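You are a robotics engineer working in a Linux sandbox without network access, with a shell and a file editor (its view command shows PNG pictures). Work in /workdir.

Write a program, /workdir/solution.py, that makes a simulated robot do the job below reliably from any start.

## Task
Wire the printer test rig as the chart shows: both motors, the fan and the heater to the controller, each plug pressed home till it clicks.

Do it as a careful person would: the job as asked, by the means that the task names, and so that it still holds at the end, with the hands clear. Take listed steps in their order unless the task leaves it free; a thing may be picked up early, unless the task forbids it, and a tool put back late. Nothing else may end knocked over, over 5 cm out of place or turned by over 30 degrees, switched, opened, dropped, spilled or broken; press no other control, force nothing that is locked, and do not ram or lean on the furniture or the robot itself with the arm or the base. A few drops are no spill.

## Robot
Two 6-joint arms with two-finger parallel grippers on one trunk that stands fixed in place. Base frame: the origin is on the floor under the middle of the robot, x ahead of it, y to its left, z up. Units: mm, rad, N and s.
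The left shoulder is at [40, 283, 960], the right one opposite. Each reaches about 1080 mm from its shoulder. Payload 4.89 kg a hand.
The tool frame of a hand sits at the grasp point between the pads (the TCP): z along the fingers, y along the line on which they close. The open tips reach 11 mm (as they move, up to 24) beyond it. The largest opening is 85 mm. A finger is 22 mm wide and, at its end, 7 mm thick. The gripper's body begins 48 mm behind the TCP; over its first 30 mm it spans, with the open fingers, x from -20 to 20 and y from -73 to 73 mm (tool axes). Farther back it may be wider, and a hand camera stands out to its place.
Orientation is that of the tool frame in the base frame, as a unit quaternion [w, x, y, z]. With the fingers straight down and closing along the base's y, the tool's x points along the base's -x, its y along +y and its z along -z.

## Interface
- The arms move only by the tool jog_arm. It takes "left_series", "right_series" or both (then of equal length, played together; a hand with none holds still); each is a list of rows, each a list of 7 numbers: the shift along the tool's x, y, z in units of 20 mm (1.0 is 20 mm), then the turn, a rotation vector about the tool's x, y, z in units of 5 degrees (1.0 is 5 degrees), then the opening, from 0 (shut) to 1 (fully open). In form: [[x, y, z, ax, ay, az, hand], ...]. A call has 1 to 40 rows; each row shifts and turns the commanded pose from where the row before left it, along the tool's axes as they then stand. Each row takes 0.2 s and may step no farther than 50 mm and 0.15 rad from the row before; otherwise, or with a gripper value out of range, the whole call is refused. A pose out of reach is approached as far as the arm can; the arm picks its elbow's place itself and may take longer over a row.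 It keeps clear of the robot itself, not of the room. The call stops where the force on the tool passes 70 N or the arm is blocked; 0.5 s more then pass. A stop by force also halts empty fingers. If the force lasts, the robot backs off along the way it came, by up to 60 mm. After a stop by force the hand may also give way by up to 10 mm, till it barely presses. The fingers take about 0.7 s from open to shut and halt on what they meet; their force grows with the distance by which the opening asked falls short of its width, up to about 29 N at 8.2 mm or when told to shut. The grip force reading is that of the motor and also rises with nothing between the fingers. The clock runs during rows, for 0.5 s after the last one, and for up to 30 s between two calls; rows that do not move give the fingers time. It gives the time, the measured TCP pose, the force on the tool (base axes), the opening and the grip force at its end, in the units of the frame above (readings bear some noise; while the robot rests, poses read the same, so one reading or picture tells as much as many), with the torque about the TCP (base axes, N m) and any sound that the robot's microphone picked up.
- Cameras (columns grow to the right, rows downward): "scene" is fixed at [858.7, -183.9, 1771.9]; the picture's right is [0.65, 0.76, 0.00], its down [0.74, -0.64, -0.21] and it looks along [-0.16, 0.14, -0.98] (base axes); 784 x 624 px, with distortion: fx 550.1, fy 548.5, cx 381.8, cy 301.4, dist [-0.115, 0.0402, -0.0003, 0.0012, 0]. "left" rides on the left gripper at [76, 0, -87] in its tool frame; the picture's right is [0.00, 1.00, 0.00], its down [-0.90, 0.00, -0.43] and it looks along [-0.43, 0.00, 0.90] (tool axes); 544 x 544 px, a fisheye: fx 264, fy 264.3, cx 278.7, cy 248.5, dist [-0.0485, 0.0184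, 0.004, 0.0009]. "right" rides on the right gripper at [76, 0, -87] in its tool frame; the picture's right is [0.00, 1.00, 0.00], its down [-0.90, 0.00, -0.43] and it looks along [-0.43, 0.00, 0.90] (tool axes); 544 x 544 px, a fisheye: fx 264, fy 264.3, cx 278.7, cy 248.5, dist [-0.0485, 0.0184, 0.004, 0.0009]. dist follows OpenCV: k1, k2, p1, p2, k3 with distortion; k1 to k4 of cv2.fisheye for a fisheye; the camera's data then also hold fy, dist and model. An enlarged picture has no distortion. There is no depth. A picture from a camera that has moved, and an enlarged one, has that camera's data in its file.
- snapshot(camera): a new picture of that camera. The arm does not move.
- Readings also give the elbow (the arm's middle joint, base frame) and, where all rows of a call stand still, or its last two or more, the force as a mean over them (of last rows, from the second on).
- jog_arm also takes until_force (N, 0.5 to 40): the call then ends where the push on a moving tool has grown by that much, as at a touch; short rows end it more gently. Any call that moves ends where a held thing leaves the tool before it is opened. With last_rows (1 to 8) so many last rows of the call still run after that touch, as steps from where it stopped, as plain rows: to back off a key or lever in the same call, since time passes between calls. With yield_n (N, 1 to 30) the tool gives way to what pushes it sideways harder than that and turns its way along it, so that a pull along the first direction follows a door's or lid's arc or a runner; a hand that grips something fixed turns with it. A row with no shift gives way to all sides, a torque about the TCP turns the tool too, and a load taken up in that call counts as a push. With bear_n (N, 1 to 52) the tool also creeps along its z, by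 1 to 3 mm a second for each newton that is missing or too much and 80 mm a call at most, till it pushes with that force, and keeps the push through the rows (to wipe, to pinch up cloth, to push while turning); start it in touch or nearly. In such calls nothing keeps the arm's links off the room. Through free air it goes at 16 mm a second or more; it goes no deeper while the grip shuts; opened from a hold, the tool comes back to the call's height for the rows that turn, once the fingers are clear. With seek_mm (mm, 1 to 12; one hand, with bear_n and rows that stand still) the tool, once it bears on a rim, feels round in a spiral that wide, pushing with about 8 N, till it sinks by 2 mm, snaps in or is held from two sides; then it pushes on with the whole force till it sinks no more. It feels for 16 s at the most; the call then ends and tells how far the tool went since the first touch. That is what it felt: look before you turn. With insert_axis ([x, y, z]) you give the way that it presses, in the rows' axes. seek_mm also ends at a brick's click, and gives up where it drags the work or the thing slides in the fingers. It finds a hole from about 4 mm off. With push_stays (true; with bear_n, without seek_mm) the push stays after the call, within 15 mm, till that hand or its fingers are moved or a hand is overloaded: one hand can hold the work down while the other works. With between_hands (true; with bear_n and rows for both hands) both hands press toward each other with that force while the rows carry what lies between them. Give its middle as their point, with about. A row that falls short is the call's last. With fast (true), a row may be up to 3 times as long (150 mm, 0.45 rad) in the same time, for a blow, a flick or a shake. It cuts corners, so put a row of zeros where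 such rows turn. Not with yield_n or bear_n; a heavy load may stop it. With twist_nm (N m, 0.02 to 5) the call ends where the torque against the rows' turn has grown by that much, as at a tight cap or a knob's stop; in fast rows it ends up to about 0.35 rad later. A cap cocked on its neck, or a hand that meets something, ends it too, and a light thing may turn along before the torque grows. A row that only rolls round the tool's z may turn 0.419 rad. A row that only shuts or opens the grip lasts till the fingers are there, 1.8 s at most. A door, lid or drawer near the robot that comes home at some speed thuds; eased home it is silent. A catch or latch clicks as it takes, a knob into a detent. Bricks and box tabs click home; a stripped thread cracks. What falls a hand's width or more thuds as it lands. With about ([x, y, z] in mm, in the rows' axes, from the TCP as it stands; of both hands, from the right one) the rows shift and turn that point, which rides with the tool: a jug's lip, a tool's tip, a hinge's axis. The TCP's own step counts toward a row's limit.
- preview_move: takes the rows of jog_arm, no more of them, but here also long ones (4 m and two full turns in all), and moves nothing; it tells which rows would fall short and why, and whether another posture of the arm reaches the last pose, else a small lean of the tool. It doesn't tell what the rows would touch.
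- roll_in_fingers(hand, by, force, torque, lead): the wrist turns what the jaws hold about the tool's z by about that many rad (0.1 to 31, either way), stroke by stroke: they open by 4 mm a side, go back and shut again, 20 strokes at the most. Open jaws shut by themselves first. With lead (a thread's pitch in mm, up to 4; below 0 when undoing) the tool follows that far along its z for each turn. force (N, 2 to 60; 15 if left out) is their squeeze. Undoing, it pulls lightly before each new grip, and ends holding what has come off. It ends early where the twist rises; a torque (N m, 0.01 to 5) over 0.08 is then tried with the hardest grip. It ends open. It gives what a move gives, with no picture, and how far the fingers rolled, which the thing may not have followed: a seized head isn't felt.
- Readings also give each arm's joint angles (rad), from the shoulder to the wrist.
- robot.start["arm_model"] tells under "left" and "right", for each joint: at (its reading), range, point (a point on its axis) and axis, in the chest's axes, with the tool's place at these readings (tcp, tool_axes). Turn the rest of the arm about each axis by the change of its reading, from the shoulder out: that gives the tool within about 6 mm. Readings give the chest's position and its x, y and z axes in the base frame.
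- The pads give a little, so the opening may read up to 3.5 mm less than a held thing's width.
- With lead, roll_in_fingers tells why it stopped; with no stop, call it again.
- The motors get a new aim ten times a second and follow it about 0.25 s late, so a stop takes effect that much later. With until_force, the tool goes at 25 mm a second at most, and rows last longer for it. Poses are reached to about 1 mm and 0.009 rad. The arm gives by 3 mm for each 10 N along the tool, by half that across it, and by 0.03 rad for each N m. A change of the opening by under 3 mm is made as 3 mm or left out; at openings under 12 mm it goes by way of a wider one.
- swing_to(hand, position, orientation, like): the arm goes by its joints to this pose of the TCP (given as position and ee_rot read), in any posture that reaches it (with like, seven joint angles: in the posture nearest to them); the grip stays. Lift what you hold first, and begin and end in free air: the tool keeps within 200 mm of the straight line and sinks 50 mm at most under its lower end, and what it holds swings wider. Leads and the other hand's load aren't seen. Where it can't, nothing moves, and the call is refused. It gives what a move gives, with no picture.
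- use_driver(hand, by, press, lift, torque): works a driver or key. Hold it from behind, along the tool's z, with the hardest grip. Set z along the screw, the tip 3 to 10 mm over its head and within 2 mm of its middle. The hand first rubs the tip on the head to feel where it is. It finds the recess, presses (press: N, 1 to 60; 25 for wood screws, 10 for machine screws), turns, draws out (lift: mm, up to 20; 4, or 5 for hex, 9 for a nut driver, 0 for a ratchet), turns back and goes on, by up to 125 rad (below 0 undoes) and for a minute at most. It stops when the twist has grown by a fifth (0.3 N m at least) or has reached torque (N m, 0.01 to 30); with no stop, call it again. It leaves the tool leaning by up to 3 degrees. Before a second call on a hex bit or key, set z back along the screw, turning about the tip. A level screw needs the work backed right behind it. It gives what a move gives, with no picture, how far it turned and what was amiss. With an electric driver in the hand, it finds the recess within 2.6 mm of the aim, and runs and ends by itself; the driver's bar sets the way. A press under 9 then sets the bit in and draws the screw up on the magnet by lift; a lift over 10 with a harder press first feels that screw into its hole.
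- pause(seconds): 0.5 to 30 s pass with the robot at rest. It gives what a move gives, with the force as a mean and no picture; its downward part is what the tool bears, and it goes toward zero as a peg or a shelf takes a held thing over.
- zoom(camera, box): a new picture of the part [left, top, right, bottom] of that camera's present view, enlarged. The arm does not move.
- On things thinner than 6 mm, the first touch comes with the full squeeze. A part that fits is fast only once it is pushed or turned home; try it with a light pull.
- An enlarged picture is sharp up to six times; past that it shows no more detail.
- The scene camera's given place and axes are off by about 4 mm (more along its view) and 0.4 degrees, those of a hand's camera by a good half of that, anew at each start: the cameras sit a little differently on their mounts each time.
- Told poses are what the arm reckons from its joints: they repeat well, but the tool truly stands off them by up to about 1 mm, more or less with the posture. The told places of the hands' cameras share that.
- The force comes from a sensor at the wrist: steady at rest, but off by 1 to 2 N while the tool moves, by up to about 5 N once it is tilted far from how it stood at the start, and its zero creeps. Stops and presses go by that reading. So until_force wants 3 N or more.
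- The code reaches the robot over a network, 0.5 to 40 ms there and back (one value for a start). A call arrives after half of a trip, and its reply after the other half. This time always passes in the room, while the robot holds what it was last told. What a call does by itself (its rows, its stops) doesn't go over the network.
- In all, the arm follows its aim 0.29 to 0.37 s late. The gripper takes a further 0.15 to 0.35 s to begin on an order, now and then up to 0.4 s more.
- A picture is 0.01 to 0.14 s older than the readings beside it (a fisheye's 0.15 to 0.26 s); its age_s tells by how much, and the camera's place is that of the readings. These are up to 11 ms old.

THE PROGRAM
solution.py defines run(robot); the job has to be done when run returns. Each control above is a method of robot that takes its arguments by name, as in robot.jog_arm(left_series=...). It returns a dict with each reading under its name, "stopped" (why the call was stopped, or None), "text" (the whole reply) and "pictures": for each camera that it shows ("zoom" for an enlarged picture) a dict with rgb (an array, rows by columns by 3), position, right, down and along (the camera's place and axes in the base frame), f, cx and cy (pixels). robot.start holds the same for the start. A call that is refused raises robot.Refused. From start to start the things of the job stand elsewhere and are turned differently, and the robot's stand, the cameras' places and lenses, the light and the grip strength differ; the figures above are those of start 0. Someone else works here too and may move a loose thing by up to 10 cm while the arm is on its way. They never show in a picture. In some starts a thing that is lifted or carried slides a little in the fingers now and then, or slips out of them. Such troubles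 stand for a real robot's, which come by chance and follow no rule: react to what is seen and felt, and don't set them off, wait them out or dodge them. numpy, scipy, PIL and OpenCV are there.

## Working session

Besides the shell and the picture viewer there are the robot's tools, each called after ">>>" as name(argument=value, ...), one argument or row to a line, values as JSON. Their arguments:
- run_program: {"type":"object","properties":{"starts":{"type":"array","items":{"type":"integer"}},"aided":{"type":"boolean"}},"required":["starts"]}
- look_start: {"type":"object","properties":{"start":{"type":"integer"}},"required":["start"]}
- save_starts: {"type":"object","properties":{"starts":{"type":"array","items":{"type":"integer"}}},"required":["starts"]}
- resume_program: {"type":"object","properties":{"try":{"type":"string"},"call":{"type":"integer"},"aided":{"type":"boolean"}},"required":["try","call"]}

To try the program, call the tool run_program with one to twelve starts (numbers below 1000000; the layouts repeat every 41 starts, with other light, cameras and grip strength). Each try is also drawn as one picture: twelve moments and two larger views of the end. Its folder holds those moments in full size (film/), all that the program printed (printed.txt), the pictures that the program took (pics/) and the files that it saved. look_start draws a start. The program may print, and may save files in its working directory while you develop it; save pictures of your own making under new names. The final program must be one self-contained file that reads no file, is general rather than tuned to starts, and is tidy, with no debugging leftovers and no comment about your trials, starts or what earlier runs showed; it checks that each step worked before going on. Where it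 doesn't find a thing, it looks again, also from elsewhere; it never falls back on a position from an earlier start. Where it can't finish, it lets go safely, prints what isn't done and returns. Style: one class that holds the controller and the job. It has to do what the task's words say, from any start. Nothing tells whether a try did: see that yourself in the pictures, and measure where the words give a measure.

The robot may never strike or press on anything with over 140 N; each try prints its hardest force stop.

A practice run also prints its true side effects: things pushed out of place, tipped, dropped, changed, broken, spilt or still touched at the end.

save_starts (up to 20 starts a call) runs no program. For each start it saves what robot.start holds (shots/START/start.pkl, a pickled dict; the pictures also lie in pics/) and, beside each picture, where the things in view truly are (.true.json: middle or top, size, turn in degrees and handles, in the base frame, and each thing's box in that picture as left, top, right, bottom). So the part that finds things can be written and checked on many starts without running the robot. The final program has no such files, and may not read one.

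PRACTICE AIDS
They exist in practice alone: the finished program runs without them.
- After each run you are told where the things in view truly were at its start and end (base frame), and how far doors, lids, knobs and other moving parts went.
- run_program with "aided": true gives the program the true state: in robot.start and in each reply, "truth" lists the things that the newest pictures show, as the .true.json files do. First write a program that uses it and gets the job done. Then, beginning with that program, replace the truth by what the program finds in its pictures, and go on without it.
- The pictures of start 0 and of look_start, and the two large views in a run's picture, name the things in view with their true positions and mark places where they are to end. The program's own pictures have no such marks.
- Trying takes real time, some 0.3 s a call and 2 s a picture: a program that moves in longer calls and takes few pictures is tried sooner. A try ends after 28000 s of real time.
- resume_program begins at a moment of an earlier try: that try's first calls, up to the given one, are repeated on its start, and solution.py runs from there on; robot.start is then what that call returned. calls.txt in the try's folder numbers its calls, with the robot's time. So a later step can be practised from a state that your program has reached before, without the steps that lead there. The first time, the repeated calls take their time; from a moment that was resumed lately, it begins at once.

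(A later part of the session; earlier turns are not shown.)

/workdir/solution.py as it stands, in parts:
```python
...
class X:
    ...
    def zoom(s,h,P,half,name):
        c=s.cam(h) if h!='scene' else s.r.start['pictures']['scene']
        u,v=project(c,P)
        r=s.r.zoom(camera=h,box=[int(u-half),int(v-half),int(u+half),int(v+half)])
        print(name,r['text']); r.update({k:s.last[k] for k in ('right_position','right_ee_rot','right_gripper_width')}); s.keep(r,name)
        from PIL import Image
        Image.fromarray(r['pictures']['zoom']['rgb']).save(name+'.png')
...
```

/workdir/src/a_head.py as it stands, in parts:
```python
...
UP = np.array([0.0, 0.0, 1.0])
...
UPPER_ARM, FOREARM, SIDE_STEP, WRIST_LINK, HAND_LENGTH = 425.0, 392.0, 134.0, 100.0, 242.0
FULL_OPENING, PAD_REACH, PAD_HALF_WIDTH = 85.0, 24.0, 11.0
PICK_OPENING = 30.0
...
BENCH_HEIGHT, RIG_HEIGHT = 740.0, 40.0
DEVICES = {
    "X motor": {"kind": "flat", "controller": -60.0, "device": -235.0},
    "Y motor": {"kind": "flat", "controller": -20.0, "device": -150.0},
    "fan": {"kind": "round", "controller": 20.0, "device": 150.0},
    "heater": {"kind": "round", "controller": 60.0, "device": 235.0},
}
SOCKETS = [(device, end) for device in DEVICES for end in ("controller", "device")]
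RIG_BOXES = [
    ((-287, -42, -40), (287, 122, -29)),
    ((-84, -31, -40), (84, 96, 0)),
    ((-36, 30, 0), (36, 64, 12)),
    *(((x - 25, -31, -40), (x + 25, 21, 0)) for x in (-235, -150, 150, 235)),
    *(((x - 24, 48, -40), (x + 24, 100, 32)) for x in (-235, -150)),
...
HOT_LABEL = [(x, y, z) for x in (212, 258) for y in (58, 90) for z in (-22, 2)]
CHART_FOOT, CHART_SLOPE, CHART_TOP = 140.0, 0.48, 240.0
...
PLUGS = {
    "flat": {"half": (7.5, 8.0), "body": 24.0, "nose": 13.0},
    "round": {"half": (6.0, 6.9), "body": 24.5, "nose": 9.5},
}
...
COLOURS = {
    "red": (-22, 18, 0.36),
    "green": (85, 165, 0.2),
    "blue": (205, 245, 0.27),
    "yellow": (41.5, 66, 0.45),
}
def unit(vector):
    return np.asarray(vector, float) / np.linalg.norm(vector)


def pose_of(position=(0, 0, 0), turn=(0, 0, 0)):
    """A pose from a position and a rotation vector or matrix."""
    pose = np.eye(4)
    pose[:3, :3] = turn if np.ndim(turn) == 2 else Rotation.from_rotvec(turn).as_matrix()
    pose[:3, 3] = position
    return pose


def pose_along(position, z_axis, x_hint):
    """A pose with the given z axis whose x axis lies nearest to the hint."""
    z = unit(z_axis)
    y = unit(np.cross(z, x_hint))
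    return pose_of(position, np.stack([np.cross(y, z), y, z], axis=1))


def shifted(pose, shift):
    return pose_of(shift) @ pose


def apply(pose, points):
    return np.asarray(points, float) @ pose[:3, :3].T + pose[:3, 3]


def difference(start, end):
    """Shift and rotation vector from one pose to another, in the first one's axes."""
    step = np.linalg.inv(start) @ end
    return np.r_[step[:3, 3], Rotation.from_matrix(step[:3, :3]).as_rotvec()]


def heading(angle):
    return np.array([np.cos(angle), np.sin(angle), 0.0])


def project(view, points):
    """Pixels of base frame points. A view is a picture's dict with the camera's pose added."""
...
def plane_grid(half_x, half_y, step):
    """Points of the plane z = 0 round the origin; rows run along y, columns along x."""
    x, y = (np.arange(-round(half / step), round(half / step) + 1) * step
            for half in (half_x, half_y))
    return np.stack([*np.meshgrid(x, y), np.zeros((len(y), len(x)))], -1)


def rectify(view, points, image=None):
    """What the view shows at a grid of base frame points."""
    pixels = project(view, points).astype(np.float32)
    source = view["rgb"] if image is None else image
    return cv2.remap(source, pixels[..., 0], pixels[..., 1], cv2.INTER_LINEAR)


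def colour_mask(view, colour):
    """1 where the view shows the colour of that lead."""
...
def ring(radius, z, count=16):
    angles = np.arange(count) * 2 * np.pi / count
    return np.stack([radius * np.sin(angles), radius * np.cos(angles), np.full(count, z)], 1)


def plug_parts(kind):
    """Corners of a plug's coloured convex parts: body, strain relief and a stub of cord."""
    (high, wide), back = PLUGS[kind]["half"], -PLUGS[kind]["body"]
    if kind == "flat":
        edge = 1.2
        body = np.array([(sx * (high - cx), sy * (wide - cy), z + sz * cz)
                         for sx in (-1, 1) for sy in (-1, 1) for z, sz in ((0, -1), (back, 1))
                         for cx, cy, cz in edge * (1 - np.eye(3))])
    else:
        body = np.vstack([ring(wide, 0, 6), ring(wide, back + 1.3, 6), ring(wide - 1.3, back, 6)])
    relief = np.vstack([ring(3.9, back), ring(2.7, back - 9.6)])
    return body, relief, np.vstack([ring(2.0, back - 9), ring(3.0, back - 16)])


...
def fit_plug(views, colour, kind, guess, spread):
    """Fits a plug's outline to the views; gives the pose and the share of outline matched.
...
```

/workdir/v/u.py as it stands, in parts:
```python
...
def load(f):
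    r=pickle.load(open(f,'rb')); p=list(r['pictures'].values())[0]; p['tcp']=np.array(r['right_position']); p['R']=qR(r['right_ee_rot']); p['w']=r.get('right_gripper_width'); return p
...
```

View /workdir/v/a.png

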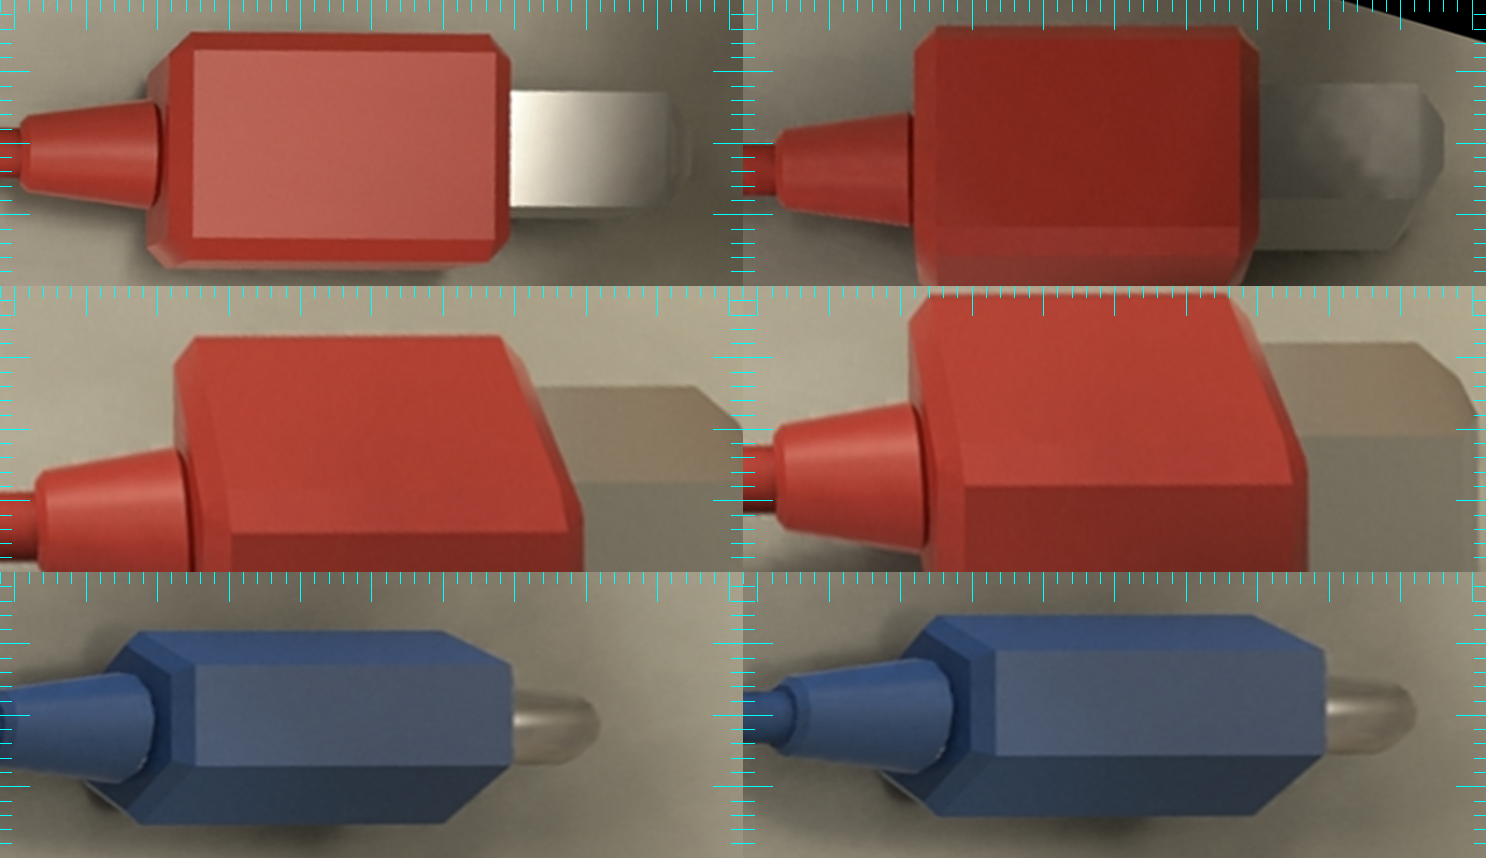

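```bash
cd /workdir; python3 - <<'EOF'
s=open('src/a_head.py').read()
s=s.replace('"round": {"half": (6.0, 6.9), "body": 24.5, "nose": 9.5}','"round": {"half": (6.06, 7.0), "body": 24.0, "nose": 10.0}')
s=s.replace('edge = 1.2','edge = 1.5').replace('back + 1.3, 6), ring(wide - 1.3','back + 1.5, 6), ring(wide - 1.5')
open('src/a_head.py','w').write(s)
EOF
cat > src/b_funcs.py <<'EOF'


def find_plugs(view, colour, frame, half_x, half_y, step, hidden=()):
    """Plugs of a colour that lie in the frame's plane, best first, as (score, pose) pairs.

    hidden lists sets of points whose hulls are left out of the picture.
    """
    mask = colour_mask(view, colour)
    for points in hidden:
        pixels = np.clip(project(view, points), -2000, 2000).astype(np.int32)
        cv2.fillConvexPoly(mask, cv2.convexHull(pixels), 0)
    grid = plane_grid(half_x, half_y, step)
    flat = rectify(view, apply(frame, grid), mask)
    patch, angles, scores = plane_grid(32, 32, step), np.radians(np.arange(0, 360, 10)), []
    for angle in angles:
        along, across = patch @ heading(angle), abs(patch @ heading(angle + np.pi / 2))
        regions = ((abs(along) < 10) & (across < 5.5),
                   (along < -14) & (along > -29) & (across < 2),
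                   (along > 17) & (along < 28) & (across < 5),
                   (along > -26) & (along < 16) & (across > 11) & (across < 15))
        body, tail, nose, sides = (cv2.filter2D(flat, -1, (part / part.sum()).astype(np.float32))
                                   for part in regions)
        scores.append(np.where(body > 0.65, 0.7 * body + 0.3 * tail - 0.3 * nose - 0.8 * sides, 0))
    best, found = np.max(scores, 0), []
    while best.max() > 0.45 and len(found) < 4:
        peak = (best > best.max() - 0.02) & (np.linalg.norm(
            grid - grid[np.unravel_index(best.argmax(), best.shape)], axis=-1) < 6)
        middle = grid[peak].mean(0)
        direction = heading(angles[np.array(scores)[:, peak].mean(1).argmax()])
        found.append((float(best.max()), frame @ pose_along(middle + 12 * direction, direction, UP)))
        best[np.linalg.norm(grid - middle, axis=-1) < 17] = 0
    return found


def middle_of(plug):
    return apply(plug, [0, 0, -12])


def crossing(starts, ends):
    """The point nearest to several lines."""
    across = [np.eye(3) - np.outer(*[unit(b - a)] * 2) for a, b in zip(starts, ends)]
    return np.linalg.solve(sum(across), sum(m @ a for m, a in zip(across, starts)))


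def find_rig(view, centre, half_x, half_y):
    """The rig by its four white blocks and dark controller, as (score, pose)."""
    step = 2.5
    grid = plane_grid(half_x + 330, half_y + 150, step) + centre
    blue = rectify(view, grid)[..., 2].astype(np.float32)
    seen, light = (blue > 0).astype(np.float32), np.log(blue + 20)
    patch, best = plane_grid(300, 140, step), (-np.inf, None)
    for angle in np.radians(np.arange(-12, 12.1, 1.5)):
        x, y = abs(patch @ heading(angle)), patch @ heading(angle + np.pi / 2)
        row = abs(y + 5) < 22
        blocks, box, gaps, shown = (
            cv2.filter2D(image, -1, (part / part.sum()).astype(np.float32))
            for image, part in ((light, row & (abs(abs(x - 192.5) - 42.5) < 22)),
                                (light, (x < 76) & (abs(y - 30) < 58)),
                                (light, row & ((abs(x - 192) < 12) | (abs(x - 103) < 14))),
                                (seen, row & (x < 260))))
        score = (np.minimum(blocks - box, blocks - gaps) + 0.3 * (blocks - box)) * (shown > 0.99)
        score *= (abs(grid - centre)[..., :2] <= (half_x, half_y)).all(-1)
        if score.max() > best[0]:
            at = np.unravel_index(score.argmax(), score.shape)
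            best = (float(score.max()), pose_of(grid[at], angle * UP))
    return best


def socket_rim(kind):
    """Points on both edges of a socket's metal rim, each with its normal."""
    rim = []
    for grow in (0.0, 0.7):
        if kind == "flat":
            a, b = 6.3 + grow, 4.4 + grow
            for share, side in itertools.product(np.linspace(-0.9, 0.9, 12), (-1, 1)):
                rim += [(share * a, side * b, 0, 1), (side * a, share * b, 1, 0)]
        else:
            rim += [(*(3.2 + grow) * n[:2], *n[:2]) for n in ring(1, 0, 48)]
    return rim


def find_socket(view, socket, kind, reach):
    """The middle of a socket near its expected pose, by its rim; None where none stands out."""
    step, border = 0.15, 60
    grid = plane_grid(reach + border * step, reach + border * step, step)
    grey = rectify(view, apply(socket, grid)).astype(np.float32).mean(2)
    light = cv2.GaussianBlur(np.log(grey + 15), (0, 0), 1.2)
    slope_y, slope_x = np.gradient(light)
    size = len(grey) - 2 * border
    score = np.zeros((size, size), np.float32)
    for x, y, normal_x, normal_y in socket_rim(kind):
        top, left = border + round(y / step), border + round(x / step)
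        part = np.s_[top:top + size, left:left + size]
        score += np.sqrt(abs(slope_x[part] * normal_x + slope_y[part] * normal_y))
    score = cv2.GaussianBlur(score, (0, 0), 1)
    row, column = np.unravel_index(score.argmax(), score.shape)
    if score.max() < 1.6 * np.percentile(score, 25) or grey[row + border, column + border] == 0:
        return None
    return apply(socket, grid[row + border, column + border])


def arm_pose(joints):
    """The tool's pose about the arm's foot, and the places of its elbow and wrist joints."""
    pan, lift, bend, pitch, swing, roll = joints
    out, side = heading(pan), heading(pan + np.pi / 2)
    elbow = UPPER_ARM * (np.sin(lift) * out + np.cos(lift) * UP)
    forearm_end = elbow + FOREARM * (np.sin(lift + bend) * out + np.cos(lift + bend) * UP)
    link = np.cos(lift + bend - pitch) * out - np.sin(lift + bend - pitch) * UP
    first = forearm_end + SIDE_STEP * side
    second = first + WRIST_LINK * link
    z = np.cos(swing) * side + np.sin(swing) * np.cross(side, link)
    x = -np.cos(roll) * link - np.sin(roll) * np.cross(z, link)
    return pose_along(second + HAND_LENGTH * z, z, x), (elbow, forearm_end, first, second)


def arm_joints(pose):
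    """The joint angles for a tool pose about the arm's foot; None where it is near a limit."""
    x, z = pose[:3, 0], pose[:3, 2]
    second = pose[:3, 3] - HAND_LENGTH * z
    distance = np.hypot(*second[:2])
    if distance < 2 * SIDE_STEP:
        return None
    pan = np.arctan2(second[1], second[0]) - np.arcsin(SIDE_STEP / distance)
    out, side = heading(pan), heading(pan + np.pi / 2)
    if abs(z @ side) > 0.96:
        return None
    link = unit(np.cross(z, side))
    end = second - WRIST_LINK * link
    cosine = (((end @ out) ** 2 + end[2] ** 2 - UPPER_ARM ** 2 - FOREARM ** 2)
              / (2 * UPPER_ARM * FOREARM))
    if not np.cos(2.78) < cosine < np.cos(0.2):
        return None
    bend = np.arccos(cosine)
    lift = (np.arctan2(end @ out, end[2])
            - np.arctan2(FOREARM * np.sin(bend), UPPER_ARM + FOREARM * cosine))
    pitch = lift + bend - np.arctan2(-link[2], link @ out)
    roll = np.arctan2(-x @ np.cross(z, link), -x @ link)
    if abs(roll) > 3.02 or not -1.1 < pitch < 4.7:
        return None
    return np.array([pan, lift, bend, pitch, np.arccos(z @ side), roll])


def hand_spheres(opening):
    """Spheres (x, y, z, radius) in the tool frame that cover the hand, with some room."""
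    gap, spheres = opening / 2, []
    for side, edge in itertools.product((-1, 1), (-1, 1)):
        spheres += [(edge * 9.5, side * (gap + y), z, 2.0)
                    for y in (1.5, 5.5) for z in (22.5, 14, 4, -12)]
        spheres += [(edge * 5, side * (gap + 11), z, 4.0) for z in (14.5, 4, -8)]
        spheres += [(edge * 8, side * (gap + 15 + share * (43 - gap)), -24 - 46 * share, 11.0)
                    for share in (0, 0.33, 0.67, 1)]
        spheres += [(edge * 9, side * 14, z, 14.0) for z in (-45, -65)]
        spheres += [(edge * 8 - 42, side * 12, z, 10.0) for z in (-88, -103, -118)]
    spheres += [(0, 0, z, 44.0) for z in range(-105, -280, -25)]
    return np.array(spheres + [(81, 0, -101, 25.0), (52, 0, -116, 14.0)])


def plug_in_tool(kind, slant, height):
    """Where a plug sits in the hand when it is taken from behind at a slant.

    The pads' lowest corners lie height over the plug's underside, and their foremost corners
    far enough behind its front face for it to seat.
    """
    tool = pose_of(turn=(0, -slant, 0))
    low = apply(tool, [-PAD_HALF_WIDTH, 0, PAD_REACH])[0]
    front = apply(tool, [PAD_HALF_WIDTH, 0, PAD_REACH])[2]
    tool[:3, 3] = (height - PLUGS[kind]["half"][0] - low, 0, -4.5 - front)
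    return np.linalg.inv(tool)
EOF
cat > src/c_class.py <<'EOF'


class Setback(Exception):
    """A step did not work out and has to be tried afresh."""


class RigWirer:
    """Holds the robot's controls and what is known of the rig, and does the job."""

    def __init__(self, robot):
        self.robot = robot
        self.reading = robot.start
        self.sounds = []
        self.opening = FULL_OPENING
        self.steady = True
        self.foot = np.add(robot.start["chest position"],
                           robot.start["arm_model"]["right"]["point"][0])
        self.lens = robot.start["pictures"]["right"]
        self.mount = np.linalg.inv(self.tool()) @ self.told_pose(self.lens)
        self.mount_error = np.eye(4)
        self.white = np.ones(3)
        self.rig = None
        self.colours = {}
        self.seated = set()
        self.loose = {}

    # Moving

    def call(self, control, **arguments):
        self.reading = getattr(self.robot, control)(**arguments)
        self.sounds += [line for line in self.reading["text"].splitlines() if "heard" in line]
        self.steady = control == "pause"
        return self.reading["stopped"]

    def tool(self, hand="right"):
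        w, x, y, z = self.reading[hand + "_ee_rot"]
        return pose_of(self.reading[hand + "_position"], Rotation.from_quat([x, y, z, w]).as_matrix())

    def joints(self):
        return np.delete(self.reading["right_joint angles"], 2)

    def force(self):
        return np.array(self.reading["right_contact_force"])

    def follow(self, poses, step=35.0, hand="right", **options):
        """Takes the tool through the poses in short rows; tells why it stopped, if it did."""
        rows, last = [], self.tool(hand)
        grip = self.opening / FULL_OPENING if hand == "right" else 1.0
        for pose in poses:
            change = difference(last, pose)
            count = int(max(np.linalg.norm(change[:3]) / step, np.linalg.norm(change[3:]) / 0.14)) + 1
            for index in range(count):
                shift = Rotation.from_rotvec(change[3:] * index / count).inv().apply(change[:3])
                rows.append([*(shift / count / 20).tolist(),
                             *(np.degrees(change[3:]) / count / 5).tolist(), grip])
            last = pose
        for first in range(0, len(rows), 40):
            stopped = self.call("jog_arm", **{hand + "_series": rows[first:first + 40]}, **options)
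            if stopped:
                return stopped
        return None

    def set_fingers(self, opening):
        self.opening = opening
        self.call("jog_arm", right_series=[[0, 0, 0, 0, 0, 0, opening / FULL_OPENING]] * 4)

    def solve(self, pose):
        return arm_joints(shifted(pose, -self.foot))

    def obstacles(self):
        boxes = list(RIG_BOXES)
        boxes += [((x - 9, -9, 0), (x + 9, 9, 38))
                  for x in (DEVICES[device][end] for device, end in self.seated)]
        boxes += [((-2000, -2000, -200), (2000, 2000, -RIG_HEIGHT)),
                  ((480, -2000, -200), (2000, 2000, 40))]
        return np.array(boxes, float)

    def room(self, pose, opening=None):
        """How far arm and hand stay off bench, rig and chart at a pose; -inf out of reach."""
        joints = self.solve(pose)
        if joints is None:
            return -np.inf
        hand = hand_spheres(self.opening if opening is None else opening)
        elbow, forearm_end, first, second = arm_pose(joints)[1]
        links = np.vstack([np.linspace(elbow, forearm_end, 8), np.linspace(forearm_end, first, 3),
                           np.linspace(first, second, 3)]) + self.foot
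        centres = np.vstack([apply(pose, hand[:, :3]), links])
        radii = np.r_[hand[:, 3], np.full(len(links), 70.0)]
        if self.rig is None:
            return np.min(centres[:, 2] - radii) - BENCH_HEIGHT
        centres, boxes = apply(np.linalg.inv(self.rig), centres), self.obstacles()
        beyond = np.maximum(boxes[:, 0] - centres[:, None], centres[:, None] - boxes[:, 1])
        gaps = np.linalg.norm(np.maximum(beyond, 0), axis=-1) + np.minimum(beyond.max(-1), 0)
        before = (CHART_FOOT + CHART_SLOPE * (centres[:, 2] + RIG_HEIGHT) - centres[:, 1]) * 0.9
        chart = np.maximum(before, centres[:, 2] - CHART_TOP)
        return np.min(np.minimum(gaps.min(1), chart) - radii)

    def route(self, start, end, straight):
        """Poses between two others that turn the joints evenly, the TCP on a line if straight."""
        first = self.solve(start)
        first = self.joints() if first is None else first
        last = self.solve(end)
        count = int(max(np.linalg.norm(difference(start, end)[:3]) / 34, abs(last - first).max() / 0.12)) + 1
        poses = []
        for share in np.arange(1, count) / count:
            pose = shifted(arm_pose(first + share * (last - first))[0], self.foot)
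            if straight:
                pose[:3, 3] = start[:3, 3] + share * (end[:3, 3] - start[:3, 3])
            poses.append(pose)
        return poses + [end]

    def move(self, goal, **options):
        """Goes to a pose on a way that is clear of everything, rising first if need be."""
        start = self.tool()
        if self.solve(goal) is None:
            raise Setback("a pose is out of reach")
        least = min(8.0, self.room(start), self.room(goal)) - 1
        for rise, straight in itertools.product((0, 50, 120), (True, False)):
            above = [shifted(pose, rise * UP) for pose in (start, goal)]
            if rise and any(self.solve(pose) is None for pose in above):
                continue
            poses = self.route(*above, straight)
            poses = [above[0], *poses, goal] if rise else poses
            joints = [self.solve(pose) for pose in poses]
            if (all(self.room(pose) >= max(least, -20) for pose in poses)
                    and all(abs(a - b).max() < 0.6 for a, b in zip(joints, joints[1:]))):
                stopped = self.follow(poses, **options)
                if stopped or np.linalg.norm(difference(self.tool(), goal)[:3]) > 6:
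                    raise Setback(f"the arm did not get through: {stopped}")
                return
        raise Setback("no clear way for the arm")

    def park_left_arm(self):
        start = self.tool("left")
        raised = shifted(start, max(0.0, 1200 - start[2, 3]) * UP)
        self.follow([raised, pose_of((400, 650, 1200), start[:3, :3])], hand="left")

    # Looking

    @staticmethod
    def told_pose(picture):
        return pose_along(picture["position"], picture["along"], picture["right"])

    def view_of(self, picture, error):
        told = self.told_pose(picture)
        smooth = cv2.GaussianBlur(picture["rgb"].astype(np.float32), (0, 0), 1.0)
        return dict(picture, told=told, pose=told @ error, white=self.white, smooth=smooth)

    def look(self, target=None, radius=None):
        """A picture from the hand: whole, or enlarged round a target."""
        if not self.steady:
            self.call("pause", seconds=0.5)
        if target is None:
            return self.view_of(self.robot.snapshot(camera="right")["pictures"]["right"], self.mount_error)
        camera = dict(self.lens, pose=self.tool() @ self.mount @ self.mount_error)
        half = max(45.0, self.lens["f"] * radius / np.linalg.norm(target - camera["pose"][:3, 3]))
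        size = np.array(self.lens["rgb"].shape[1::-1])
        middle = np.clip(project(camera, target), half + 1, size - half - 1)
        box = np.r_[middle - half, middle + half].round().astype(int).tolist()
        return self.view_of(self.robot.zoom(camera="right", box=box)["pictures"]["zoom"], self.mount_error)

    def aim(self, target, distance, facing, lean=0.0):
        """Brings the camera to where it sees the target clear of the fingers.

        As near as the arm allows, the camera is on the side of the hand that faces the given
        way, and the fingers lean toward that side by lean.
        """
        outward = unit((target - self.foot) * (1, 1, 0))
        choices = []
        for turn, tilt in itertools.product(np.radians(np.arange(-180, 180, 15)),
                                            np.radians(np.arange(-20, 61, 10))):
            side = heading(facing + turn)
            wish = pose_along((0, 0, 0), np.sin(lean) * side - np.cos(lean) * UP, side)
            pose = pose_of(turn=tilt * np.cross(outward, UP)) @ wish
            ray = pose[:3, :3] @ unit([-0.15, 0, 1])
            pose[:3, 3] = target - distance * ray - pose[:3, :3] @ self.mount[:3, 3]
            choices.append((abs(turn) + 2 * abs(tilt), len(choices), pose))
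        for _, _, pose in sorted(choices):
            if self.room(pose) > 15:
                return self.move(pose)
        raise Setback("no place for the camera")

    def on_rig(self, x, y, z=0.0):
        return self.rig @ pose_of((x, y, z))

    def socket_pose(self, socket):
        return self.on_rig(DEVICES[socket[0]][socket[1]], 0)

    def locate_rig(self):
        """Finds the rig roughly: in the fixed camera's picture, else from the hand."""
        centre = np.array([680.0, 70.0, BENCH_HEIGHT + RIG_HEIGHT])
        for side in (None, 0, -150, 150):
            if side is None:
                picture = self.robot.snapshot(camera="scene")["pictures"]["scene"]
                view = self.view_of(picture, np.eye(4))
            else:
                self.aim(centre + (0, side - 100, 0), 450, np.pi)
                view = self.look()
            score, pose = find_rig(view, centre, 250, 280)
            if score > 0.55:
                self.rig = pose
                if self.survey_sockets():
                    return
                self.rig = None
        raise Setback("the rig is not to be found")

    def survey_sockets(self):
        """Measures the sockets from several sides, and with them how the camera sits."""
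        sightings = []
        for x, facing, lean, distance in ((-20, 180, 0, 260), (-20, 270, 10, 210), (20, 130, 20, 200),
                                          (192, 200, -25, 230), (20, 180, -30, 180),
                                          (-192, 180, -30, 190), (-192, 300, 15, 200)):
            target = self.on_rig(x, 0)[:3, 3]
            self.aim(target, distance, np.radians(facing), np.radians(lean))
            view = self.look(target, 75)
            for socket in SOCKETS:
                if abs(DEVICES[socket[0]][socket[1]] - x) < 50:
                    point = find_socket(view, self.socket_pose(socket), DEVICES[socket[0]]["kind"],
                                        6 if len(sightings) > 4 else 15)
                    if point is not None:
                        sightings.append((view, socket, project(view, point)))
            misses = self.adjust(sightings) if sightings else np.zeros(0)
        return np.sum(misses < 1.2) >= 10

    def adjust(self, sightings):
        """Fits the rig's pose and the camera's mount to the sightings; gives their misses in mm."""
        start = self.rig

        def poses(values):
            return start @ pose_of(values[:3], values[3] * UP), pose_of(values[4:7], values[7:])

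        def misses(values):
            rig, error = poses(values)
            return np.array([(project(dict(view, pose=view["told"] @ error),
                                      apply(rig, [DEVICES[device][end], 0, 0])) - pixel) * 200 / view["f"]
                             for view, (device, end), pixel in sightings])

        spread = np.array([30, 30, 4, 0.05, 2.5, 2.5, 2.5, 0.005, 0.005, 0.005])
        fit = least_squares(lambda values: np.r_[misses(values).ravel() / 0.5, values / spread],
                            np.zeros(10), x_scale=spread, loss="soft_l1")
        self.rig, self.mount_error = poses(fit.x)
        return np.linalg.norm(misses(fit.x), axis=1)

    def read_chart(self):
        """Reads which lead goes to which device from the order of the chart's coloured bars."""
        bench = apply(self.on_rig(0, -130, -RIG_HEIGHT), plane_grid(250, 70, 4))
        face = self.rig @ pose_along((0, 225, 85), (0, -1, CHART_SLOPE), (1, 0, 0))
        for x in (0, -120, 120):
            self.aim(self.on_rig(x, 40)[:3, 3], 380, np.radians(270), np.radians(-10))
            view = self.look()
            self.white = view["white"] = np.median(rectify(view, bench).reshape(-1, 3), axis=0)
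            heights = {}
            for colour in COLOURS:
                mask = rectify(view, apply(face, plane_grid(300, 140, 2)), colour_mask(view, colour))
                bars = cv2.blur(mask, (41, 3))
                if bars.max() > 0.6:
                    heights[colour] = np.unravel_index(bars.argmax(), bars.shape)[0]
            if len(heights) == len(DEVICES):
                self.colours = dict(zip(DEVICES, sorted(heights, key=heights.get, reverse=True)))
                return
        raise Setback("the chart cannot be read")

    def hidden(self):
        """Coloured things on the rig that are no loose plugs."""
        columns = [apply(self.socket_pose(socket), np.vstack([ring(13, -3), ring(13, 36)]))
                   for socket in self.seated]
        return columns + [apply(self.rig, HOT_LABEL)]

    def search(self, device):
        """Looks over the bench for the loose plugs of a device's lead; gives their rough poses."""
        colour = self.colours[device]
        wanted = sum((device, end) not in self.seated for end in ("controller", "device"))
        side, best = np.sign(DEVICES[device]["device"]), []
        for x, y, facing in ((230, -130, 270), (300, -60, 180), (60, -130, 180), (-200, -130, 270)):
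            self.aim(self.on_rig(side * x, y, -RIG_HEIGHT)[:3, 3], 350, np.radians(facing))
            view = self.look()
            bench = self.on_rig(side * x, -115, 7 - RIG_HEIGHT)
            self.loose = {other: [pose for _, pose in find_plugs(view, other, bench, 330, 270, 1.5, self.hidden())]
                          for other in COLOURS}
            best = max(best, self.loose[colour], key=len)
            if len(best) >= wanted:
                break
        return best

    def measure(self, device, rough):
        """The pose of a loose plug, from two close views."""
        colour, kind = self.colours[device], DEVICES[device]["kind"]
        views, poses = [], [rough]
        for lean, distance in ((10, 210), (45, 190)):
            axis, middle = poses[-1][:3, 2], middle_of(poses[-1])
            self.aim(middle, distance, np.arctan2(axis[1], axis[0]), np.radians(lean))
            views.append(self.look(middle, 60))
            found = find_plugs(views[-1], colour, pose_of(middle), 60, 60, 0.8, self.hidden())
            if not found:
                raise Setback("the plug is not where it was seen")
            poses.append(min((pose for _, pose in found), key=lambda p: np.linalg.norm(middle_of(p) - middle)))
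        middle = crossing([view["pose"][:3, 3] for view in views], [middle_of(p) for p in poses[1:]])
        bench = self.rig[2, 3] - RIG_HEIGHT + PLUGS[kind]["half"][0]
        if abs(middle[2] - bench) < 8:
            guess = shifted(poses[1], (bench - poses[1][2, 3]) * UP)
            pose, matched = fit_plug(views, colour, kind, guess, (0.2, 8, 8, 0.3, 0.005, 0.005))
            if matched > 0.7:
                return pose
        fits = [fit_plug(views, colour, kind,
                         pose_of(middle, poses[1][:3, :3]) @ pose_of(turn=(0, pitch, 0)) @ pose_of((0, 0, 12), roll * UP),
                         (6, 6, 6, 0.4, 0.4, 0.4))
                for pitch in (0, -0.5, 0.5) for roll in (0, -0.5, 0.5)]
        pose, matched = max(fits, key=lambda fit: fit[1])
        if matched < 0.5:
            raise Setback("the plug's outline is unclear")
        return pose

    # Handling plugs

    def seat_pose(self, socket, held, crosswise=False):
        """The tool's pose with the held plug home in the socket; None where the hand has no room."""
        if DEVICES[socket[0]]["kind"] == "round":
            sides = np.arange(270, 179, -10)
        else:
            sides = (270,) if crosswise else (180, 0)
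        for side in np.radians(sides):
            pose = self.socket_pose(socket) @ pose_along((0, 0, 0), -UP, heading(side)) @ np.linalg.inv(held)
            if self.room(pose, 26) > 0 and self.room(shifted(pose, 60 * UP), 26) > 0 and self.solve(pose)[2] > 0.35:
                return pose
        return None

    def plan_grasp(self, device, plug, socket):
        """The best tool pose to take the plug by, such that it can go into the socket, if any."""
        kind = DEVICES[device]["kind"]
        if kind == "flat":
            plug = max((plug @ pose_of(turn=k * np.pi / 2 * UP) for k in range(4)), key=lambda p: p[2, 0])
        else:
            plug = pose_along(plug[:3, 3], plug[:3, 2], UP)
        choices = sorted((abs(slant - 35) / 8 + abs(skew) / 4 + height - 1.5, slant, skew, height)
                         for slant in (25, 30, 35, 40, 45, 50, 55) for skew in (0, -4, 4, -8, 8)
                         for height in (1.5, 3.0, 5.0))
        for _, slant, skew, height in choices:
            held = plug_in_tool(kind, np.radians(slant), height)
            twist = pose_of((0, 0, -14)) @ pose_of(turn=(np.radians(skew), 0, 0)) @ pose_of((0, 0, 14))
            pose = plug @ twist @ np.linalg.inv(held)
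            if (self.room(pose, PICK_OPENING) > 0 and self.room(shifted(pose, 40 * UP), PICK_OPENING) > 0
                    and (socket is None or self.seat_pose(socket, held) is not None)):
                return pose, held
        return None

    def take(self, device, plug, grasp):
        """Grips the plug and lifts it; gives its pose in the tool frame."""
        colour, kind = self.colours[device], DEVICES[device]["kind"]
        pose, held = grasp
        self.opening = PICK_OPENING
        self.move(shifted(pose, 30 * UP))
        view = self.look(middle_of(plug), 32)
        seen, matched = fit_plug([view], colour, kind, plug, (0.1, 3, 3, 0.1, 0.003, 0.003))
        if matched < 0.5:
            raise Setback("the plug has been moved")
        pose = shifted(pose, middle_of(seen) - middle_of(plug))
        self.follow([shifted(pose, 6 * UP)], step=10, until_force=6)
        self.follow([pose], step=2, until_force=4)
        along = (np.linalg.inv(self.tool()) @ seen)[:3, 3]
        self.set_fingers(0)
        held = pose_of((along[0], 0, along[2]), held[:3, :3])
        width = self.reading["right_gripper_width"]
        if not 2 * PLUGS[kind]["half"][0] - 2 < width < 2 * PLUGS[kind]["half"][1] + 1.8:
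            raise Setback(f"the fingers closed to {width} mm")
        self.check_hold(device, held)
        return held

    def check_hold(self, device, held):
        if self.reading["right_gripper_width"] < 9:
            raise Setback("the plug slipped out")
        self.look(middle_of(self.tool() @ held), 32)
        return held

    def carry(self, goal):
        self.move(goal, step=18)

    def insert(self, socket, held):
        """Stands the held plug over the socket and presses it home."""
        nose = PLUGS[DEVICES[socket[0]]["kind"]]["nose"]
        seat = self.seat_pose(socket, held)
        self.follow([shifted(self.tool(), 70 * UP)], step=15)
        self.carry(shifted(seat, 60 * UP - 90 * self.rig[:3, 1]))
        self.check_hold(socket[0], held)
        self.carry(shifted(seat, 45 * UP))
        self.follow([shifted(seat, (nose + 5) * UP)], step=10)
        self.check_hold(socket[0], held)
        self.sounds = []
        self.follow([shifted(seat, (nose + 3) * UP)], step=10)
        self.follow([shifted(seat, -3 * UP)], step=1.5, until_force=5)
        down = (self.tool()[:3, :3].T @ -UP).tolist()
        self.call("jog_arm", right_series=[[0] * 7] * 3, bear_n=24, seek_mm=5, insert_axis=down)
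        self.check_hold(socket[0], held)
        if not any("snap" in sound for sound in self.sounds):
            raise Setback("the plug did not click")
        self.seated.add(socket)
        self.set_fingers(28)
        back = self.tool() @ pose_of((0, 0, -45))
        self.follow([back, shifted(back, 60 * UP - 50 * self.rig[:3, 1])], step=15)

    def connect(self, socket):
        device = socket[0]
        found = self.search(device)
        if not found:
            raise Setback("no loose plug of that lead is to be seen")
        found.sort(key=lambda plug: -(self.rig[:3, 1] @ plug[:3, 3]))
        for rough in found:
            plug = self.measure(device, rough)
            grasp = self.plan_grasp(device, plug, socket)
            if grasp:
                return self.insert(socket, self.take(device, plug, grasp))
        raise Setback("no room to grip the plug")

    def do_job(self):
        self.park_left_arm()
        self.locate_rig()
        self.read_chart()
        for socket in ORDER:
            for _ in range(2):
                try:
                    self.connect(socket)
                    break
                except Setback as setback:
                    print(f"{socket}: {setback}")
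                    self.set_fingers(PICK_OPENING)
                    self.follow([shifted(self.tool(), 60 * UP)])


ORDER = [("Y motor", "controller"), ("X motor", "controller"), ("Y motor", "device"), ("X motor", "device"),
         ("fan", "device"), ("fan", "controller"), ("heater", "device"), ("heater", "controller")]


def run(robot):
    RigWirer(robot).do_job()
EOF
cat > src/z_debug.py <<'EOF'


import pickle, time, os, functools
np.set_printoptions(precision=1, suppress=True, linewidth=200)
LOG = open("log.txt", "w")
def log(*a): print(*a, file=LOG, flush=True)
def fmt(v):
    if isinstance(v, np.ndarray) and v.shape == (4, 4): return f"P{v[:3,3]}z{(v[:3,2]*100).round().astype(int)}x{(v[:3,0]*100).round().astype(int)}"
    if isinstance(v, dict): return "{..}"
    if isinstance(v, (list, tuple)): return "[" + ",".join(fmt(a) for a in v[:5]) + "]"
    if isinstance(v, (float, np.floating)): return f"{v:.2f}"
    return str(v)
STATE = {"n": 0, "pic": 0, "ctx": ""}
def traced(owner, name, args=True):
    f = getattr(owner, name) if owner else globals()[name]
    @functools.wraps(f)
    def g(*a, **k):
        if owner:
            old = STATE["ctx"]; STATE["ctx"] = name
            log(f"> {name}", *(fmt(x) for x in a[1:] if args), f"#{STATE['n']}")
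        try: r = f(*a, **k)
        except Exception as e:
            log(f"! {name} {e!r}"); raise
        finally:
            if owner: STATE["ctx"] = old
        if r is not None or not owner: log(f"< {name}", fmt(r))
        return r
    if owner: setattr(owner, name, g)
    else: globals()[name] = g
for n in TRACE_METHODS.split() if (TRACE_METHODS := "locate_rig read_chart search measure plan_grasp take check_hold insert connect relocate lay_down press_home let_go inspect recover drag_out") else []:
    if hasattr(RigWirer, n): traced(RigWirer, n)
for n in "find_rig fit_plug fit_held".split():
    if n in globals(): traced(None, n)
_call = RigWirer.call
def call(self, control, **k):
    r = _call(self, control, **k); STATE["n"] += 1
    if control != "pause":
        ex = [l[:150] for l in self.reading["text"].split("\n") if not l.startswith(("clock", "left_", "right_", "chest", "right joints", "left joints"))]
        log("   ", STATE["n"], f"t{self.reading['clock']}", fmt(self.tool()), "F", self.force(), "w", self.reading["right_gripper_width"], {a: b for a, b in k.items() if "series" not in a and a != "insert_axis"} or "", *ex)
    return r
RigWirer.call = call
_view = RigWirer.view_of
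def view_of(self, picture, error):
    v = _view(self, picture, error); STATE["n"] += 1; STATE["pic"] += 1
    name = f"v{STATE['pic']:03d}_{STATE['ctx']}"
    os.makedirs("d", exist_ok=True)
    ok, jpg = cv2.imencode(".png", v["rgb"][..., ::-1]); open(f"d/{name}.png", "wb").write(jpg.tobytes())
    pickle.dump(dict({a: b for a, b in v.items() if a not in ("smooth", "rgb")}, tool=self.tool(), rig=self.rig, seated=set(self.seated), width=self.reading["right_gripper_width"]), open(f"d/{name}.pkl", "wb"))
    log("    pic", name)
    return v
RigWirer.view_of = view_of
_adjust = RigWirer.adjust
def adjust(self, s):
    m = _adjust(self, s); log("    adjust", fmt(self.rig), self.mount_error[:3, 3], np.degrees(difference(np.eye(4), self.mount_error)[3:]) * 10, m); return m
RigWirer.adjust = adjust
_run = run
def run(robot):
    t = time.time()
    try: _run(robot)
    finally: log("real", round(time.time() - t), "cpu", round(time.process_time()))
EOF
cat > build.sh <<'EOF'
#!/bin/bash
cd /workdir
cat src/a_head.py src/b_funcs.py src/c_class.py > core.py
if [ "$1" = final ]; then cp core.py solution.py; else cat core.py src/z_debug.py > solution.py; fi
python3 -m py_compile solution.py
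EOF
chmod +x build.sh; ./build.sh; python3 - <<'EOF'
import pickle,time
from core import *
np.set_printoptions(precision=3,suppress=True)
for s in range(20):
    st=pickle.load(open(f'shots/{s}/start.pkl','rb'))
    class R: start=st
    w=RigWirer(R)
    t=time.time(); sc,P=find_rig(w.view_of(st['pictures']['scene'],np.eye(4)),np.array([680,70,780.]),250,280)
    if s%4==0: print(w.solve(w.tool())-w.joints(), difference(shifted(arm_pose(w.joints())[0],w.foot),w.tool()))
    print(s,round(sc,2),P[:2,3],round(np.degrees(np.arctan2(P[1,0],P[0,0])),1),round(time.time()-t,1),end=' | ')
w.rig=P; t=time.time(); print(w.room(w.tool()),time.time()-t)
EOF
```

```text
[-0.     0.    -0.001 -0.001 -0.     0.002] [-0.14  -0.122 -0.212 -0.    -0.     0.002]
0 0.87 [685.   82.5] 0.0 0.8 | 1 0.95 [682.5 -42.5] 0.0 0.7 | 2 0.84 [630.  70.] 0.0 0.7 | 3 0.94 [637.5  62.5] 0.0 0.8 | [-0.002 -0.001  0.002  0.001 -0.    -0.002] [ 0.102 -1.097  0.339 -0.     0.     0.   ]
4 1.04 [637.5  57.5] 0.0 0.8 | 5 0.96 [627.5 -32.5] 0.0 0.8 | 6 0.99 [677.5  67.5] 0.0 0.8 | 7 0.97 [690.  167.5] 0.0 0.8 | [ 0.001 -0.     0.001  0.    -0.    -0.001] [ 0.343  0.53   0.076 -0.     0.    -0.002]
8 0.96 [632.5  62.5] 0.0 0.8 | 9 0.94 [625.   82.5] 0.0 0.8 | 10 0.9 [685.  167.5] 0.0 0.5 | 11 0.95 [632.5  -2.5] 0.0 0.5 | [-0.     0.001 -0.001 -0.001 -0.     0.002] [-0.098 -0.13   0.082 -0.     0.001  0.002]
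12 0.9 [625.  70.] 0.0 0.8 | 13 0.92 [622.5  72.5] 0.0 0.8 | 14 0.82 [677.5  92.5] 0.0 0.8 | 15 0.93 [622.5  80. ] 0.0 0.9 | [ 0.002 -0.     0.     0.001 -0.     0.002] [-0.051  0.921 -0.102  0.    -0.001  0.   ]
16 0.9 [642.5  27.5] 0.0 0.8 | 17 0.95 [622.5  85. ] 0.0 0.8 | 18 0.91 [630.   87.5] 0.0 0.8 | 19 0.88 [635.   67.5] 0.0 0.8 | 253.79999999999995 0.0015146732330322266
```

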